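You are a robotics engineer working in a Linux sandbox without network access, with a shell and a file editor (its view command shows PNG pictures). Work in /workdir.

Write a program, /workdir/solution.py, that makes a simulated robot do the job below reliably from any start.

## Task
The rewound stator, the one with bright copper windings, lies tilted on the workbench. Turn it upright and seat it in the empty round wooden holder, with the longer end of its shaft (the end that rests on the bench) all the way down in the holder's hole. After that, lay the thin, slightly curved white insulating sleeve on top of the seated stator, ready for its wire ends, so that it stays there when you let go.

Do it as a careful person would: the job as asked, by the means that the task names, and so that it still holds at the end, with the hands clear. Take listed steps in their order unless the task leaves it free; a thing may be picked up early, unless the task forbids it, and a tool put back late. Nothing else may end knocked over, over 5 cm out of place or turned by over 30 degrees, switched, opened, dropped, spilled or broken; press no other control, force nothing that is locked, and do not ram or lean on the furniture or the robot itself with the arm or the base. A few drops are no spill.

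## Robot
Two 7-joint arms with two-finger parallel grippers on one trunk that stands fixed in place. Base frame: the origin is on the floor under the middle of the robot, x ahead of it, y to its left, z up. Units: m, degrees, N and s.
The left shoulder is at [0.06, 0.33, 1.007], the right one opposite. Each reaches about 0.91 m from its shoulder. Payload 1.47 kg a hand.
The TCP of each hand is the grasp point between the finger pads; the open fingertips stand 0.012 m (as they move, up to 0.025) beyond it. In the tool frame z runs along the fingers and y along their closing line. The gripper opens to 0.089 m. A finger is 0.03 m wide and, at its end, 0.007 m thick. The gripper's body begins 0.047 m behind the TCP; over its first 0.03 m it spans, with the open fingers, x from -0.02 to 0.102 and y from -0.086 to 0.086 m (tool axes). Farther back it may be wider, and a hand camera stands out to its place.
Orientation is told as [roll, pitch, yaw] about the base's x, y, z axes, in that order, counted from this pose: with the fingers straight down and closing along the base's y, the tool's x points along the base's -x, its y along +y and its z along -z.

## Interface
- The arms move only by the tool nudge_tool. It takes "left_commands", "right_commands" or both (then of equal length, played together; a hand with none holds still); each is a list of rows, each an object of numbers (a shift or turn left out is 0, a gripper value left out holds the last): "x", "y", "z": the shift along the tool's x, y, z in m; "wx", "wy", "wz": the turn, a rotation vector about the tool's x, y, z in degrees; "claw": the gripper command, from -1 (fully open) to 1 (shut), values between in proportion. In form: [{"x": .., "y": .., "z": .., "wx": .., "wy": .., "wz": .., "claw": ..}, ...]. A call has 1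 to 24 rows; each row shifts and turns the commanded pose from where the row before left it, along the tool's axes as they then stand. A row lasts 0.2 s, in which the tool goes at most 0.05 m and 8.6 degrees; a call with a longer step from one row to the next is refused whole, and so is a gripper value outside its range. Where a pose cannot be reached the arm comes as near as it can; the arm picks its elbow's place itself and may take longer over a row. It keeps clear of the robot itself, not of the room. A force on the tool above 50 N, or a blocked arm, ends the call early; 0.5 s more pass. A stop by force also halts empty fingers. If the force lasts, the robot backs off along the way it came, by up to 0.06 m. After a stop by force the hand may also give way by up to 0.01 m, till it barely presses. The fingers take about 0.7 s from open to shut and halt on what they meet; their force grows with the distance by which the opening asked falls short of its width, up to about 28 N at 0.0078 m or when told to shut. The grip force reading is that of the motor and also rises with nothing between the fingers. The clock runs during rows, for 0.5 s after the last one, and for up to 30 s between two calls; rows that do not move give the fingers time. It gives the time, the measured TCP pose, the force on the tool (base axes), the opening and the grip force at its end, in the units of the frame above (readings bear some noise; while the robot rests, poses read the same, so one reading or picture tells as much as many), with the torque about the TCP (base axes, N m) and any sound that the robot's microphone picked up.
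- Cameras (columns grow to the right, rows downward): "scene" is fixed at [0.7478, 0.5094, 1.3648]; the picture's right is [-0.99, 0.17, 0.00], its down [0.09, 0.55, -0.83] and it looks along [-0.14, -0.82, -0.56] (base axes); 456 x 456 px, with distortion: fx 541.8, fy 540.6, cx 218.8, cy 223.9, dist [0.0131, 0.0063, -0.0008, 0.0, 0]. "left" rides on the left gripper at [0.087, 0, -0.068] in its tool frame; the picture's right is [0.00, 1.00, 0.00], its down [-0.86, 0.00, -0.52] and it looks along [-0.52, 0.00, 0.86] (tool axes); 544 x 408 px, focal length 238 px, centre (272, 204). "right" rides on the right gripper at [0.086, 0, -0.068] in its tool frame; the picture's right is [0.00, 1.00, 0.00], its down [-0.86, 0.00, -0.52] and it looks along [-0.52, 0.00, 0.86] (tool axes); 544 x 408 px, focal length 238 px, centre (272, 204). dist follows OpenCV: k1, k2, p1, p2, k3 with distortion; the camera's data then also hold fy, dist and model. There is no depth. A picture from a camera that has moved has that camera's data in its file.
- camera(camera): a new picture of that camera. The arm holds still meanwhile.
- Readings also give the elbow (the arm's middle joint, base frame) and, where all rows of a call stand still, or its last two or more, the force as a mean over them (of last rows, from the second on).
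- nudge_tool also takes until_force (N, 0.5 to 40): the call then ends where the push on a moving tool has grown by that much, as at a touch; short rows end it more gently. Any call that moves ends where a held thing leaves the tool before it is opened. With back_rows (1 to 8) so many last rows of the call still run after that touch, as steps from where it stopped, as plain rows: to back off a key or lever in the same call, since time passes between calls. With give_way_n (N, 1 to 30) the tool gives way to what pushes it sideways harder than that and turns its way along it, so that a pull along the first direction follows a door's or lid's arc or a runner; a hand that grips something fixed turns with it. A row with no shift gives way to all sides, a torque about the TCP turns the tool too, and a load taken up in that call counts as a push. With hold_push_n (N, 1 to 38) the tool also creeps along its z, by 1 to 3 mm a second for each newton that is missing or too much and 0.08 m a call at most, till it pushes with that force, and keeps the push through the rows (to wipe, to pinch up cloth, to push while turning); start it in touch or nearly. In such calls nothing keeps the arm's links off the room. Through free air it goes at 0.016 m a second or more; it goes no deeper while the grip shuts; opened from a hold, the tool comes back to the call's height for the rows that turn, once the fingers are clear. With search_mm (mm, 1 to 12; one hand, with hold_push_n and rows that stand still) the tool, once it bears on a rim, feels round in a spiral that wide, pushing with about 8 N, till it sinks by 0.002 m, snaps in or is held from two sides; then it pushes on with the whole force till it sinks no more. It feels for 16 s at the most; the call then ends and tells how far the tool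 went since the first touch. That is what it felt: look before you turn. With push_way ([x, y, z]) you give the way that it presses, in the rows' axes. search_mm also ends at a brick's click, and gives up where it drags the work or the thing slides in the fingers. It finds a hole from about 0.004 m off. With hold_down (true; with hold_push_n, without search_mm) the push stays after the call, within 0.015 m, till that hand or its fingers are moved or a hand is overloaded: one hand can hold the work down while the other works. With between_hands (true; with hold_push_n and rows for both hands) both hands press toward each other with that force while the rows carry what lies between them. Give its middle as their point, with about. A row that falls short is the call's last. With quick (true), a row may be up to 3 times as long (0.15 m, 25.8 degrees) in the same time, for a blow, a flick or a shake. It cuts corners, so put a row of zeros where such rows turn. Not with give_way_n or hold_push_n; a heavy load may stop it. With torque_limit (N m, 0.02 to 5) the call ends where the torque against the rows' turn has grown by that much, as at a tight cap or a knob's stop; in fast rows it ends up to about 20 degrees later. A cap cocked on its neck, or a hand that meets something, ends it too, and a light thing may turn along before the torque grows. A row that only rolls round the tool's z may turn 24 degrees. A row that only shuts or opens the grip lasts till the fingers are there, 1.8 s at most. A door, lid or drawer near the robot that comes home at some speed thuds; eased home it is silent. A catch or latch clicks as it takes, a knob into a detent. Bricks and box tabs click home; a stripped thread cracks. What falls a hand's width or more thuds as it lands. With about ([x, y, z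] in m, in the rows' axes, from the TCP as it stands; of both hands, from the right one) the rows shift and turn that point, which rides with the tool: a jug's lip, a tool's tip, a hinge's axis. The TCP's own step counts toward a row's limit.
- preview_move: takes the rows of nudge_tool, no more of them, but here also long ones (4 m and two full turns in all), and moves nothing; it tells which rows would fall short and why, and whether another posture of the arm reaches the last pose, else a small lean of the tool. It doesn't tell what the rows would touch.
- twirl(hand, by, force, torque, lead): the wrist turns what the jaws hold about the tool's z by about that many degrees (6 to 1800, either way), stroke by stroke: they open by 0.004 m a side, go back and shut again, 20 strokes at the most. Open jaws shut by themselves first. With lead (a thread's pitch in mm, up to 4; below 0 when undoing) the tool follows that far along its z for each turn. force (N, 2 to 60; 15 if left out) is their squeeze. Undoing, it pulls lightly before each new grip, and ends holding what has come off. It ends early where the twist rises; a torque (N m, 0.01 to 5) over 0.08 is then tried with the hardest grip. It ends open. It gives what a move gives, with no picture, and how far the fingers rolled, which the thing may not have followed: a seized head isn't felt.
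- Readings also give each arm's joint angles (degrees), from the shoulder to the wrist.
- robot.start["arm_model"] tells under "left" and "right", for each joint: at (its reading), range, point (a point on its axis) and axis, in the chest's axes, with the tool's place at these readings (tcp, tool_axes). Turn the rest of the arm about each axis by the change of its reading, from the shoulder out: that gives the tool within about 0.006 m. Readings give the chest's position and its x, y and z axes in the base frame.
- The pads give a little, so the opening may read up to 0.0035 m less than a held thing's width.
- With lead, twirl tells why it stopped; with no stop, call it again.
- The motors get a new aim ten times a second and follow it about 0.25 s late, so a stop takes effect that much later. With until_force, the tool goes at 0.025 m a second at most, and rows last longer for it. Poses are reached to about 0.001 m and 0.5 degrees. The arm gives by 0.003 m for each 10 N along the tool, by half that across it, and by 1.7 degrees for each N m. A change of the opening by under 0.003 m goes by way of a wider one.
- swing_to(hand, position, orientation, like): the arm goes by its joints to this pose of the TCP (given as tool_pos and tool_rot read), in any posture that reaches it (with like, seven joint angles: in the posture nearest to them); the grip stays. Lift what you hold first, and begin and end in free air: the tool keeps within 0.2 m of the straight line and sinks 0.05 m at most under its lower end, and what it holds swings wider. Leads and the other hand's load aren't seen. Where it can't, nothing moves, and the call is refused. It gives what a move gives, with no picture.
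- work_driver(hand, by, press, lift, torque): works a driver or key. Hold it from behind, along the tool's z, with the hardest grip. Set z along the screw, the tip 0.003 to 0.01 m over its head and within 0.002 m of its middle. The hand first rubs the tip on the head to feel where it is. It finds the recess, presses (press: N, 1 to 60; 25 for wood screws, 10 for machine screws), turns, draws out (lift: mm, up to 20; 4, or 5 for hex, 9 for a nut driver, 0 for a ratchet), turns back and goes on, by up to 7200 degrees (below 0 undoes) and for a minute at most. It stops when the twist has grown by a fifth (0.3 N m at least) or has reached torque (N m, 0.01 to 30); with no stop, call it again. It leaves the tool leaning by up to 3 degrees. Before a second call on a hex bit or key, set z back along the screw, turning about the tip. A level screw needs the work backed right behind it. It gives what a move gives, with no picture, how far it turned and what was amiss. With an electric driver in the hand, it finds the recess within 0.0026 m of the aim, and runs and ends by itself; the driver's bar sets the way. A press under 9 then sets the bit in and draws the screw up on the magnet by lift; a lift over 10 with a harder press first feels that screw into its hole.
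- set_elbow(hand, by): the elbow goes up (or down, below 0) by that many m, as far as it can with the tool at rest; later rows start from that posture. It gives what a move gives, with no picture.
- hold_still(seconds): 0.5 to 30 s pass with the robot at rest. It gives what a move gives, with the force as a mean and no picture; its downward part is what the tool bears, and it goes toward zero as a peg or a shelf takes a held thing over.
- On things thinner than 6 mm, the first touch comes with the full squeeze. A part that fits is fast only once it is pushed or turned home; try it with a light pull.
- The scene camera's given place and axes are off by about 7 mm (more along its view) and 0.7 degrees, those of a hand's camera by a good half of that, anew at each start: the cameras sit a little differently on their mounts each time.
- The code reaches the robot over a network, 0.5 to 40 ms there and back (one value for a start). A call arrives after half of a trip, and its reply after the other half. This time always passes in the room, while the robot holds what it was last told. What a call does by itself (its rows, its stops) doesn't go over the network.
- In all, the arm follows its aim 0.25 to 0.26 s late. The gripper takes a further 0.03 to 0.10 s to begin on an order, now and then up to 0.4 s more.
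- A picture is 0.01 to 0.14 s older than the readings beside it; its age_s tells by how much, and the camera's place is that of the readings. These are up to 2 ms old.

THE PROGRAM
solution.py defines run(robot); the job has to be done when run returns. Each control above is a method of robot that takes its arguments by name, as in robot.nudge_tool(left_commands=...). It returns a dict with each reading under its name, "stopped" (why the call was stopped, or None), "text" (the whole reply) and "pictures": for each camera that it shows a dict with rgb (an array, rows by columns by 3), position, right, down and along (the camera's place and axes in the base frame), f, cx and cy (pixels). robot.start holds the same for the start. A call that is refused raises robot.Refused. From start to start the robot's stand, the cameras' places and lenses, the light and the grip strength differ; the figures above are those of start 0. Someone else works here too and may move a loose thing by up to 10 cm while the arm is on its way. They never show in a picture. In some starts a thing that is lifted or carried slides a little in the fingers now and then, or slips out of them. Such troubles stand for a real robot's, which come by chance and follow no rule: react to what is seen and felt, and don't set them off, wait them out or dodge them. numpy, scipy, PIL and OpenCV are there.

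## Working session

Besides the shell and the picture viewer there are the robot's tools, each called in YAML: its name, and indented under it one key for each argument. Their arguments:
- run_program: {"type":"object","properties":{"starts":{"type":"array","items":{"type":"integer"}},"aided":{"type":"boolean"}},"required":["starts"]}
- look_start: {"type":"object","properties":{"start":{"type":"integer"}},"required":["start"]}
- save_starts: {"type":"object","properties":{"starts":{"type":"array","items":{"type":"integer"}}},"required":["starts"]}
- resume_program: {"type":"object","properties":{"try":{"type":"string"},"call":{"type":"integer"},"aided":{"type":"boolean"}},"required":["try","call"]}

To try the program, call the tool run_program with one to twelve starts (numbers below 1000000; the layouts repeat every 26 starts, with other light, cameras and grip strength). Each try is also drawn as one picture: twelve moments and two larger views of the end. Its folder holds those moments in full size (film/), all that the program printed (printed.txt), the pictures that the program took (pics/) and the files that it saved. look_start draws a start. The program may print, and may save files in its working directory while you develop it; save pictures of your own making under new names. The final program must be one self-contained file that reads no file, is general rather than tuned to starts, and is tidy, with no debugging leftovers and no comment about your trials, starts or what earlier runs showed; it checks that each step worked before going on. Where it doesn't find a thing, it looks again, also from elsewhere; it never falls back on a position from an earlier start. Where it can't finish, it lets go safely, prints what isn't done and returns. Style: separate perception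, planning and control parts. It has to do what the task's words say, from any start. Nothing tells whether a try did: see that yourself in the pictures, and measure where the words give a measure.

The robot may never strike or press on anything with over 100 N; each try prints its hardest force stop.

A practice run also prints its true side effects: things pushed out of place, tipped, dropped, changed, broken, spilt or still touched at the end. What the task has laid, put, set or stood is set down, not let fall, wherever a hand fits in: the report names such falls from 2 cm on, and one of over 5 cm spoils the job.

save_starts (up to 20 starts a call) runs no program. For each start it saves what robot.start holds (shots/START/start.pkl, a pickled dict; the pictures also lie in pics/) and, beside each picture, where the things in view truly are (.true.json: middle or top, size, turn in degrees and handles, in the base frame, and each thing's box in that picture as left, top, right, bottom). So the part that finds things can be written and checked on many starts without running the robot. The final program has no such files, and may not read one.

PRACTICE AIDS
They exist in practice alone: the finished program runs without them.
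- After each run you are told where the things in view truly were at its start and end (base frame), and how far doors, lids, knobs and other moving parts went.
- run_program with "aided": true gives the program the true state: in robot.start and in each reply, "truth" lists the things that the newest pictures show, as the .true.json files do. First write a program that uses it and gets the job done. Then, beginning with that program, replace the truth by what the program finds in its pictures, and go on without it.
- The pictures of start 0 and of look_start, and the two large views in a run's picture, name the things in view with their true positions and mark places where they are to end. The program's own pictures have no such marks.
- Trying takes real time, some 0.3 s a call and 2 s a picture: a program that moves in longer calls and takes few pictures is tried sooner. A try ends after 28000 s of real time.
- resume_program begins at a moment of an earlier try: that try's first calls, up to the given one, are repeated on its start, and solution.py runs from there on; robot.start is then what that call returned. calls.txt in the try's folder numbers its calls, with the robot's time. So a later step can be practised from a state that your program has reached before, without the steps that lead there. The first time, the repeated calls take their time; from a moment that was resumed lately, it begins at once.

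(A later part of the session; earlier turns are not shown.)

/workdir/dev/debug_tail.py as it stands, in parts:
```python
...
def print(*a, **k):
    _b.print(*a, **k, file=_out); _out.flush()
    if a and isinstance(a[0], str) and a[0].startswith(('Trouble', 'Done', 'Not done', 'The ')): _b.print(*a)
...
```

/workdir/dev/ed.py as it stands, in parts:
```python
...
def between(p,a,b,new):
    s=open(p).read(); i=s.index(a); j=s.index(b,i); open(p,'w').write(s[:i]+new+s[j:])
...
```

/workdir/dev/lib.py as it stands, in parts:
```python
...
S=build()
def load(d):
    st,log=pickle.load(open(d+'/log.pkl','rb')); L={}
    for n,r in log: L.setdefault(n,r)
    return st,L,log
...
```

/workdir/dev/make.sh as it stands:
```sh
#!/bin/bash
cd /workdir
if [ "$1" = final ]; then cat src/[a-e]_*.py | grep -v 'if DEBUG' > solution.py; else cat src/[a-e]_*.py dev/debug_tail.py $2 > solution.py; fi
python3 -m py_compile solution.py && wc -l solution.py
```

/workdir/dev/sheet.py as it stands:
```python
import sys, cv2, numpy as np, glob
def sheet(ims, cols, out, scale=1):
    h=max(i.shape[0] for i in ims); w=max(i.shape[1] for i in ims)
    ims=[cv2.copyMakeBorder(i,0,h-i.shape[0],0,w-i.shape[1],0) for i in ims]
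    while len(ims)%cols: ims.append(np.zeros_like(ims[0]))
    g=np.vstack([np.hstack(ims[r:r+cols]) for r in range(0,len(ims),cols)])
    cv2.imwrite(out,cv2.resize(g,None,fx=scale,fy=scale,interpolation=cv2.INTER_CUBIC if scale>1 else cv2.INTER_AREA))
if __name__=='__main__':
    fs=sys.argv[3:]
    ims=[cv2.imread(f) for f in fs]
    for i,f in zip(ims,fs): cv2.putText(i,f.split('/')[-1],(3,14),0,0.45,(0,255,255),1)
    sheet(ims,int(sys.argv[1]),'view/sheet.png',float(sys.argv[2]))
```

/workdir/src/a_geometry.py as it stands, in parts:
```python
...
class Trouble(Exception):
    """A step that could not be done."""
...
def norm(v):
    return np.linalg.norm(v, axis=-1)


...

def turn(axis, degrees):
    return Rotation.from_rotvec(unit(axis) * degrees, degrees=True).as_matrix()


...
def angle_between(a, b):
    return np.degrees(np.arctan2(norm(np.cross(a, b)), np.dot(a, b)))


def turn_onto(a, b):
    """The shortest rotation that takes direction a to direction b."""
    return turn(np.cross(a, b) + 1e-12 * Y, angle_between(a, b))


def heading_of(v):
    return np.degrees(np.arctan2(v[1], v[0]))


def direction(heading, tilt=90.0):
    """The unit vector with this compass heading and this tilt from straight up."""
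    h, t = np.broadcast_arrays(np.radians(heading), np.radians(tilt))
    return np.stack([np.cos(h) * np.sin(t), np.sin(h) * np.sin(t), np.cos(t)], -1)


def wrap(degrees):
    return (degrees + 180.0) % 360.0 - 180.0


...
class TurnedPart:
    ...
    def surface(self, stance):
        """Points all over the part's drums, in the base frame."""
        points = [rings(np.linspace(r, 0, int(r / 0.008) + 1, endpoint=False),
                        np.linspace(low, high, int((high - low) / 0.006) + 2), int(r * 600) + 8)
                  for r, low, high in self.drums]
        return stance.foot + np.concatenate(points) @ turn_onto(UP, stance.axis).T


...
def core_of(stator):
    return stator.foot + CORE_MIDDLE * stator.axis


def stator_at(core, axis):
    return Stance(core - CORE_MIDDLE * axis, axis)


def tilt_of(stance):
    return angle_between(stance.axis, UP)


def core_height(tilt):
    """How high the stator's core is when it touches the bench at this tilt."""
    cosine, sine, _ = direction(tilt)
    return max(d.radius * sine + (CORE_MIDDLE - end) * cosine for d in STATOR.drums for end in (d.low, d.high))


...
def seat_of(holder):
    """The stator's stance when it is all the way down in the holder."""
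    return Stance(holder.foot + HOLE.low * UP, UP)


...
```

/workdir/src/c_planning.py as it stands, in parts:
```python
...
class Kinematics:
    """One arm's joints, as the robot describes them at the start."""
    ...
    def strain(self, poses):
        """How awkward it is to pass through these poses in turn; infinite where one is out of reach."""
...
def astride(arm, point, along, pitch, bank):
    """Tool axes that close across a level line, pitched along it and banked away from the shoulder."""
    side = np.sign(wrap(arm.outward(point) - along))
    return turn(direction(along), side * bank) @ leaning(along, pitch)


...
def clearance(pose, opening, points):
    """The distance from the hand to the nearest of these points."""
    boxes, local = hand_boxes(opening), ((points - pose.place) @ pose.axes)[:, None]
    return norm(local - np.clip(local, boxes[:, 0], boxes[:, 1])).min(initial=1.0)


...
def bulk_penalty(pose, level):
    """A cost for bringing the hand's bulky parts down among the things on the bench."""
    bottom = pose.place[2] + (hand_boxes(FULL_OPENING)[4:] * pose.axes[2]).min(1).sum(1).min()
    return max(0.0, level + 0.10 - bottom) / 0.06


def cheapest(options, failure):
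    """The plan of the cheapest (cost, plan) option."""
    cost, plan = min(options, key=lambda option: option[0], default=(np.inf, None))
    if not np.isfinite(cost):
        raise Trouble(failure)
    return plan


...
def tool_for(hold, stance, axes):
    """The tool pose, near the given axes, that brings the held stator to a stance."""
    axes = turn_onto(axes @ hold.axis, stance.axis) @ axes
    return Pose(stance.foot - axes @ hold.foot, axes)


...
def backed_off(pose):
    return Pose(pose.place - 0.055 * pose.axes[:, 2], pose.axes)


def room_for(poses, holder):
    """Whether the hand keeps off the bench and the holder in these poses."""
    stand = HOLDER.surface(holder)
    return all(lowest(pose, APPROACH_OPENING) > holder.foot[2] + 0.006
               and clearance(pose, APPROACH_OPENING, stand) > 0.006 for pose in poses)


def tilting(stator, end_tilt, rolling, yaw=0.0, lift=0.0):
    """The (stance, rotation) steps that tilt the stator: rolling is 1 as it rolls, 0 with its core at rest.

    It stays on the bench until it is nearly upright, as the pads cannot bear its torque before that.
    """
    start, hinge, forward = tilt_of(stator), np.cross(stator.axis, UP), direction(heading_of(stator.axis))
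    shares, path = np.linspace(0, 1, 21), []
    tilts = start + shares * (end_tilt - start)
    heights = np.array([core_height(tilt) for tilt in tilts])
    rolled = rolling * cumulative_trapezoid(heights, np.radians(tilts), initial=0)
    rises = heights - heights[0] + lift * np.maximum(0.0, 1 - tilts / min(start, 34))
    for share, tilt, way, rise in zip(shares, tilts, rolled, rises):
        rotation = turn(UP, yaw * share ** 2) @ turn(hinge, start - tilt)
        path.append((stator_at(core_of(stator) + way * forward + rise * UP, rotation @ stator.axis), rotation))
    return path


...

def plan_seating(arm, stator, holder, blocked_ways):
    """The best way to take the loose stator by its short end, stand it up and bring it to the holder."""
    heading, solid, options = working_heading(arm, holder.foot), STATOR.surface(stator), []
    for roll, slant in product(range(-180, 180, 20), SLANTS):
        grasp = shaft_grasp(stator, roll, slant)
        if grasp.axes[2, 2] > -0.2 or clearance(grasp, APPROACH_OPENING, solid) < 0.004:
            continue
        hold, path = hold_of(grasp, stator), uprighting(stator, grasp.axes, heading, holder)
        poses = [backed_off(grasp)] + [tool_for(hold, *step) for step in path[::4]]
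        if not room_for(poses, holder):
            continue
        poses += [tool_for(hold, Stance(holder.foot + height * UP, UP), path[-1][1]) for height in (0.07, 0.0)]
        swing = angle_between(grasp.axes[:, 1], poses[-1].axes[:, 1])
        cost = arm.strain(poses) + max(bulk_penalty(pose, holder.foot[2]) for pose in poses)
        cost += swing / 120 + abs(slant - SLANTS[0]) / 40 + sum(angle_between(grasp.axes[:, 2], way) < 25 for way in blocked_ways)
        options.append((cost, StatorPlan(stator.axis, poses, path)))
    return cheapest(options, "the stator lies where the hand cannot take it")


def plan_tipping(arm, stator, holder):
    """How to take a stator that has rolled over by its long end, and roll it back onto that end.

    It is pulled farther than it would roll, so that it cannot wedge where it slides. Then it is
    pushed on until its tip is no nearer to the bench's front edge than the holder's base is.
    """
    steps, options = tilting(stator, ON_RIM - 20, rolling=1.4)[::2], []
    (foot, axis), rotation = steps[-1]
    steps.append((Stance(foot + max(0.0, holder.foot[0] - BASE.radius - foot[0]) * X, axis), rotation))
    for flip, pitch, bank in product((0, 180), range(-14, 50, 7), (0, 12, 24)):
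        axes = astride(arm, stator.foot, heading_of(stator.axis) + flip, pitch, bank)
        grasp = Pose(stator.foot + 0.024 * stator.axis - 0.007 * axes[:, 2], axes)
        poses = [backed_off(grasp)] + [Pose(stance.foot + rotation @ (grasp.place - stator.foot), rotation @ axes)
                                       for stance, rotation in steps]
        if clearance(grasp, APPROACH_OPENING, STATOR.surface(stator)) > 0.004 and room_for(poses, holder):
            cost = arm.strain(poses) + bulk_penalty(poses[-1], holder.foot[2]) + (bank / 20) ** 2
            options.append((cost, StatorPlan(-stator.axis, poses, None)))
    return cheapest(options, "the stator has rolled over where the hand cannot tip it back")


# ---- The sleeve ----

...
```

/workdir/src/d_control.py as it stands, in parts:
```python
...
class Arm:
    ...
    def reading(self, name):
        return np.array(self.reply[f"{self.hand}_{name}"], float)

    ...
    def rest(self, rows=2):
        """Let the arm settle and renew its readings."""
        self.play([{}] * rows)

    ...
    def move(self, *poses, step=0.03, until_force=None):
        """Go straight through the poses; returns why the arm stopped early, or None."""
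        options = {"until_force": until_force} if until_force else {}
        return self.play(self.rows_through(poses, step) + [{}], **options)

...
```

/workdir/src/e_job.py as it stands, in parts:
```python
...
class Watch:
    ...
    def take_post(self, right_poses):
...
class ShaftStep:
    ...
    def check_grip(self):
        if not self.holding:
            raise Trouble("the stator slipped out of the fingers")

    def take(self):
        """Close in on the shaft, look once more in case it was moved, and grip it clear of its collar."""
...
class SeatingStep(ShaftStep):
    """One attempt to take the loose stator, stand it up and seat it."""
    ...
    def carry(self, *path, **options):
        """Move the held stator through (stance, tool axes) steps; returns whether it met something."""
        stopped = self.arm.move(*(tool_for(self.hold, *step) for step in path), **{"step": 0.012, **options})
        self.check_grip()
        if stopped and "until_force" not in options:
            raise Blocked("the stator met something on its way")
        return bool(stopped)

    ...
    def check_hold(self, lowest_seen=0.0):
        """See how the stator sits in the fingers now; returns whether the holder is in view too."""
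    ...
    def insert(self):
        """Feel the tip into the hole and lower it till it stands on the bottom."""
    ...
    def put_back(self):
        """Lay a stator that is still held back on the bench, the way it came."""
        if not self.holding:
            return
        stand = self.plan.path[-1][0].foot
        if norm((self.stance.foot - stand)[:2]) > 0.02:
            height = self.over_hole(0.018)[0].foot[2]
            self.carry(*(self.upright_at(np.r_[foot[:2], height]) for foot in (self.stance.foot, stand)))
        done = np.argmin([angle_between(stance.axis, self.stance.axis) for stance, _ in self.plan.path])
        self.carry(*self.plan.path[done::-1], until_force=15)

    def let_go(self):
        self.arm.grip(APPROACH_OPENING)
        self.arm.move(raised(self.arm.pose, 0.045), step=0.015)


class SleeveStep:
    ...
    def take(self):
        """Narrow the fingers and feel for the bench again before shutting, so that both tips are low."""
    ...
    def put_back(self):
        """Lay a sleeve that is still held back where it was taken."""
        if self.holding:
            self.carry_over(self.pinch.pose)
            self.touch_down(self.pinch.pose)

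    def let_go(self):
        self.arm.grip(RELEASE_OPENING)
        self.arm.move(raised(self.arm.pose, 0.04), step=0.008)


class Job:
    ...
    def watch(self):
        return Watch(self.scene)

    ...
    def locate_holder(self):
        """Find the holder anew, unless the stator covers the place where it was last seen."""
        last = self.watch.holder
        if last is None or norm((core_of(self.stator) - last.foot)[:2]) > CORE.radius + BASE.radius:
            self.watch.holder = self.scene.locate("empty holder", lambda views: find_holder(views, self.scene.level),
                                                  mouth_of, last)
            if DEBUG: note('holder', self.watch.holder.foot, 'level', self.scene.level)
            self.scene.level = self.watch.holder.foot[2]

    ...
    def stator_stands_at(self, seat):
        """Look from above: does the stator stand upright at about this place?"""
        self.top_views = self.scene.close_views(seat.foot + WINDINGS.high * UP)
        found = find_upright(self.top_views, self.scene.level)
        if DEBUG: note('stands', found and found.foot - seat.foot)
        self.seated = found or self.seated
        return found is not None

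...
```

resume_program:
  try: "032_start0"
  call: 144
  aided: true

```text
start 0: the program ran to its end; ended at 281 s after 12 calls; force stops 0; side effects: none; picture: runs/033_start0/film.png
truly, at the start (base frame, m): rewound stator middle [0.768, -0.284, 0.799], turned 98.0 degrees; right stator holder hole top [0.775, -0.16, 0.766], turned -90.0 degrees; curved glass sleeve middle [0.739, -0.051, 0.762]; slot paper middle [0.762, 0.101, 0.76], turned -2.0 degrees; paper press lever middle [0.806, 0.1, 0.813], turned to -0.0 degrees (shut 0.0, open 31.0); slot paper middle [0.791, 0.008, 0.76], turned -122.0 degrees; taped mixer shell middle [0.78, 0.251, 0.805], turned -90.0 degrees; slot paper middle [0.822, 0.044, 0.76], turned -102.0 degrees; slot paper press middle [0.841, 0.107, 0.793], turned -90.0 degrees; slot paper middle [0.826, 0.039, 0.761], turned -102.0 degrees; red wire stripper middle [0.809, 0.17, 0.765], turned -142.0 degrees; wooden stator holder middle [0.775, -0.16, 0.785], turned -90.0 degrees; red wire stripper handle middle [0.83, 0.159, 0.764], turned to 0.0 degrees (shut 10.0, open -14.0)
truly, at the end (base frame, m): rewound stator middle [0.745, -0.27, 0.799], turned -146.0 degrees; right stator holder hole top [0.775, -0.16, 0.766], turned -90.0 degrees; curved glass sleeve middle [0.739, -0.051, 0.762]; wooden stator holder middle [0.775, -0.16, 0.785], turned -90.0 degrees; fan stand spindle middle [0.927, -0.279, 0.844], turned to -0.0 degrees (shut 0.0, open 360.0); small fan stand middle [0.927, -0.279, 0.8], turned -90.0 degrees; slot paper middle [0.791, 0.008, 0.76], turned -122.0 degrees; blue mixer knob middle [0.879, -0.152, 0.77], turned -2.0 degrees; paper press lever middle [0.806, 0.1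, 0.813], turned to -0.0 degrees (shut 0.0, open 31.0); white two-pin plug middle [0.895, -0.367, 0.768], turned -160.0 degrees; speed switch stem middle [0.929, -0.338, 0.781], turned to 0.0 degrees (shut 0.0, open 135.0); green screwdriver middle [0.789, -0.428, 0.768], turned 43.0 degrees; black test probe middle [0.871, -0.382, 0.764], turned 137.0 degrees; brass screw middle [0.834, -0.098, 0.762], turned 57.0 degrees; slot paper middle [0.762, 0.101, 0.76], turned -2.0 degrees; rusty screw middle [0.806, 0.066, 0.762], turned -30.0 degrees
truly, parts that move: paper press lever turns from 0 (shut) to 31 (open) degrees: -0 at the start, -0 to -0 on the way, -0 at the end; red wire stripper handle turns from 10 (shut) to -14 (open) degrees: 0 at the start, 0 to 0 on the way, 0 at the end; cream motor shaft turns from 0 (shut) to 360 (open) degrees: -0 at the start, -0 to -0 on the way, -0 at the end; fan stand spindle turns from 0 (shut) to 360 (open) degrees: -0 at the start, -0 to -0 on the way, -0 at the end; combination pliers handle turns from -1 (shut) to 28 (open) degrees: -0 at the start, -0 to -0 on the way, -0 at the end; speed switch stem turns from 0 (shut) to 135 (open) degrees: 0 at the start, 0 to 0 on the way, 0 at the end
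0 270.0 [0.7545, -0.2907, 0.867] [0.2, -0.3, 0.3] [0.03, 0.0, 0.01] 0.0 20.3 
2 271.0 [0.7571, -0.2878, 0.8762] [-0.6, -0.2, 1.3] [0.0, 0.0, 0.01] 0.0 19.9 
4 271.9 [0.758, -0.2835, 0.8816] [1.0, 0.3, -0.3] [-0.03, 0.03, 0.0] 0.0 19.5 
6 272.9 [0.7595, -0.2799, 0.8872] [-0.5, 0.5, -1.0] [0.02, -0.03, 0.05] 0.0 19.6 
8 273.8 [0.7604, -0.2757, 0.8939] [0.0, -0.5, 0.7] [0.0, 0.04, -0.01] 0.0 19.8 
10 274.7 [0.7604, -0.2701, 0.8982] [-0.8, -0.1, -0.3] [-0.05, -0.03, 0.01] 0.0 20.3 
12 275.7 [0.7602, -0.2668, 0.9042] [-0.2, 0.7, 0.6] [-0.01, -0.01, -0.01] 0.0 20.1 
14 276.6 [0.7589, -0.2661, 0.9063] [0.2, -1.1, 0.0] [0.01, 0.0, -0.02] 0.0 20.5 
16 277.6 [0.7583, -0.2645, 0.9069] [0.0, 0.5, 0.1] [0.0, 0.04, 0.01] 0.0 19.7 
18 278.5 [0.7558, -0.2629, 0.9084] [0.0, 0.1, 0.2] [-0.02, 0.02, 0.01] 0.0 20.1 
20 279.4 [0.7541, -0.2632, 0.9086] [-0.6, -0.4, -0.1] [0.0, 0.03, -0.01] 0.0 19.9 
22 280.5 [0.7516, -0.2631, 0.9094] [-0.5, 1.5, 1.6] [0.0, 0.03, 0.0] 0.0 19.9
```

```bash
cd /workdir; cat > dev/x_head.py <<'EOF'

SLANTS = (84,)
ATTEMPTS = 9
_todo = [(-137, 0.0), (-90, 0.0), (-78, 0.0), (23, 0.045)]; _real = SeatingStep.run; _home = []
def _laying(self):
    if not _todo: return _real(self)
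    self.watch.take_post(self.plan.poses); self.take()
    if not _home: _home.append(core_of(self.stator))
    try:
        self.carry(*self.plan.path[1:]); self.check_hold()
        h, dx = _todo.pop(0)
        plan = plan_seating(self.arm.model, stator_at(_home[0] + [dx - 0.02, -0.01, 0], direction(h, LYING)), self.watch.holder, [])
        self.carry(plan.path[-1]); self.carry(*plan.path[::-1], until_force=15)
    finally:
        self.let_go()
    raise Trouble('laid on purpose at %d' % h)
SeatingStep.run = _laying
Job.lay_sleeve = lambda self: None
Job.stator_is_seated = lambda self: not _todo and self.watch.holder and self.stator_stands_at(seat_of(self.watch.holder)) and norm(self.seated.foot - self.watch.holder.foot) < 0.02
EOF
dev/make.sh x dev/x_head.py
```

```text
1645 solution.py
```

run_program:
  starts: [0,1]
  aided: true

```text
start 0: the program ran to its end; ended at 640 s after 334 calls; force stops 0; side effects: none; picture: runs/034_start0/film.png
truly, at the start (base frame, m): rewound stator middle [0.768, -0.284, 0.799], turned 98.0 degrees; right stator holder hole top [0.775, -0.16, 0.766], turned -90.0 degrees; curved glass sleeve middle [0.739, -0.051, 0.762]; slot paper middle [0.762, 0.101, 0.76], turned -2.0 degrees; paper press lever middle [0.806, 0.1, 0.813], turned to -0.0 degrees (shut 0.0, open 31.0); slot paper middle [0.791, 0.008, 0.76], turned -122.0 degrees; taped mixer shell middle [0.78, 0.251, 0.805], turned -90.0 degrees; slot paper middle [0.822, 0.044, 0.76], turned -102.0 degrees; slot paper press middle [0.841, 0.107, 0.793], turned -90.0 degrees; slot paper middle [0.826, 0.039, 0.761], turned -102.0 degrees; red wire stripper middle [0.809, 0.17, 0.765], turned -142.0 degrees; wooden stator holder middle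 [0.775, -0.16, 0.785], turned -90.0 degrees; red wire stripper handle middle [0.83, 0.159, 0.764], turned to 0.0 degrees (shut 10.0, open -14.0)
truly, at the end (base frame, m): rewound stator middle [0.775, -0.159, 0.827], turned 81.0 degrees; right stator holder hole top [0.775, -0.16, 0.766], turned -90.0 degrees; curved glass sleeve middle [0.739, -0.051, 0.762]; left stator wire end middle [0.745, -0.188, 0.857]; right stator wire end middle [0.756, -0.13, 0.859]; green screwdriver middle [0.789, -0.428, 0.768], turned 43.0 degrees; combination pliers middle [0.788, -0.475, 0.768], turned -98.0 degrees
truly, parts that move: paper press lever turns from 0 (shut) to 31 (open) degrees: -0 at the start, -0 to -0 on the way, -0 at the end; red wire stripper handle turns from 10 (shut) to -14 (open) degrees: 0 at the start, 0 to 0 on the way, 0 at the end; cream motor shaft turns from 0 (shut) to 360 (open) degrees: -0 at the start, -0 to -0 on the way, -0 at the end; grey motor shaft turns from 0 (shut) to 360 (open) degrees: 0.1 at the start, 0.1 to 0.1 on the way, 0.1 at the end; fan stand spindle turns from 0 (shut) to 360 (open) degrees: -0 at the start, -0 to -0 on the way, 0 at the end; combination pliers handle turns from -1 (shut) to 28 (open) degrees: -0 at the start, -0 to -0 on the way, -0 at the end; speed switch stem turns from 0 (shut) to 135 (open) degrees: 0 at the start, 0 to 0 on the way, 0 at the end
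Trouble: laid on purpose at -137.
Trouble: laid on purpose at -90.
Trouble: laid on purpose at -78.
Trouble: laid on purpose at 23.
Trouble: the stator slipped out of the fingers.
Done: the stator is seated and the sleeve lies on top of it.

start 1: the program ran to its end; ended at 733 s after 392 calls; force stops 0; side effects: none; picture: runs/034_start1/film.png
truly, at the start (base frame, m): rewound stator middle [0.768, -0.234, 0.799], turned 98.0 degrees; right stator holder hole top [0.775, -0.11, 0.766], turned -90.0 degrees; curved glass sleeve middle [0.739, -0.001, 0.762]; slot paper middle [0.762, 0.151, 0.76], turned -2.0 degrees; paper press lever middle [0.806, 0.15, 0.813], turned to -0.0 degrees (shut 0.0, open 31.0); slot paper middle [0.791, 0.058, 0.76], turned -122.0 degrees
truly, at the end (base frame, m): rewound stator middle [0.775, -0.112, 0.827], turned 61.0 degrees; right stator holder hole top [0.775, -0.11, 0.766], turned -90.0 degrees; curved glass sleeve middle [0.739, -0.001, 0.762]; taped mixer shell middle [0.78, 0.301, 0.805], turned -90.0 degrees; green screwdriver middle [0.789, -0.378, 0.768], turned 43.0 degrees; combination pliers middle [0.788, -0.425, 0.768], turned -98.0 degrees; combination pliers handle middle [0.801, -0.451, 0.768], turned to -0.0 degrees (shut -1.0, open 28.0)
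truly, parts that move: paper press lever turns from 0 (shut) to 31 (open) degrees: -0 at the start, -0 to -0 on the way, -0 at the end; combination pliers handle turns from -1 (shut) to 28 (open) degrees: -0 at the start, -0 to -0 on the way, -0 at the end; red wire stripper handle turns from 10 (shut) to -14 (open) degrees: 0 at the start, 0 to 0 on the way, 0 at the end; grey motor shaft turns from 0 (shut) to 360 (open) degrees: 0.1 at the start, 0.1 to 0.1 on the way, 0.1 at the end; fan stand spindle turns from 0 (shut) to 360 (open) degrees: -0 at the start, -0 to -0 on the way, -0 at the end; speed switch stem turns from 0 (shut) to 135 (open) degrees: 0 at the start, 0 to 0 on the way, 0 at the end
Trouble: the stator slipped out of the fingers.
Trouble: laid on purpose at -137.
Trouble: laid on purpose at -90.
Trouble: the stator slipped out of the fingers.
Trouble: laid on purpose at -78.
Trouble: the stator slipped out of the fingers.
Trouble: laid on purpose at 23.
Done: the stator is seated and the sleeve lies on top of it.
```

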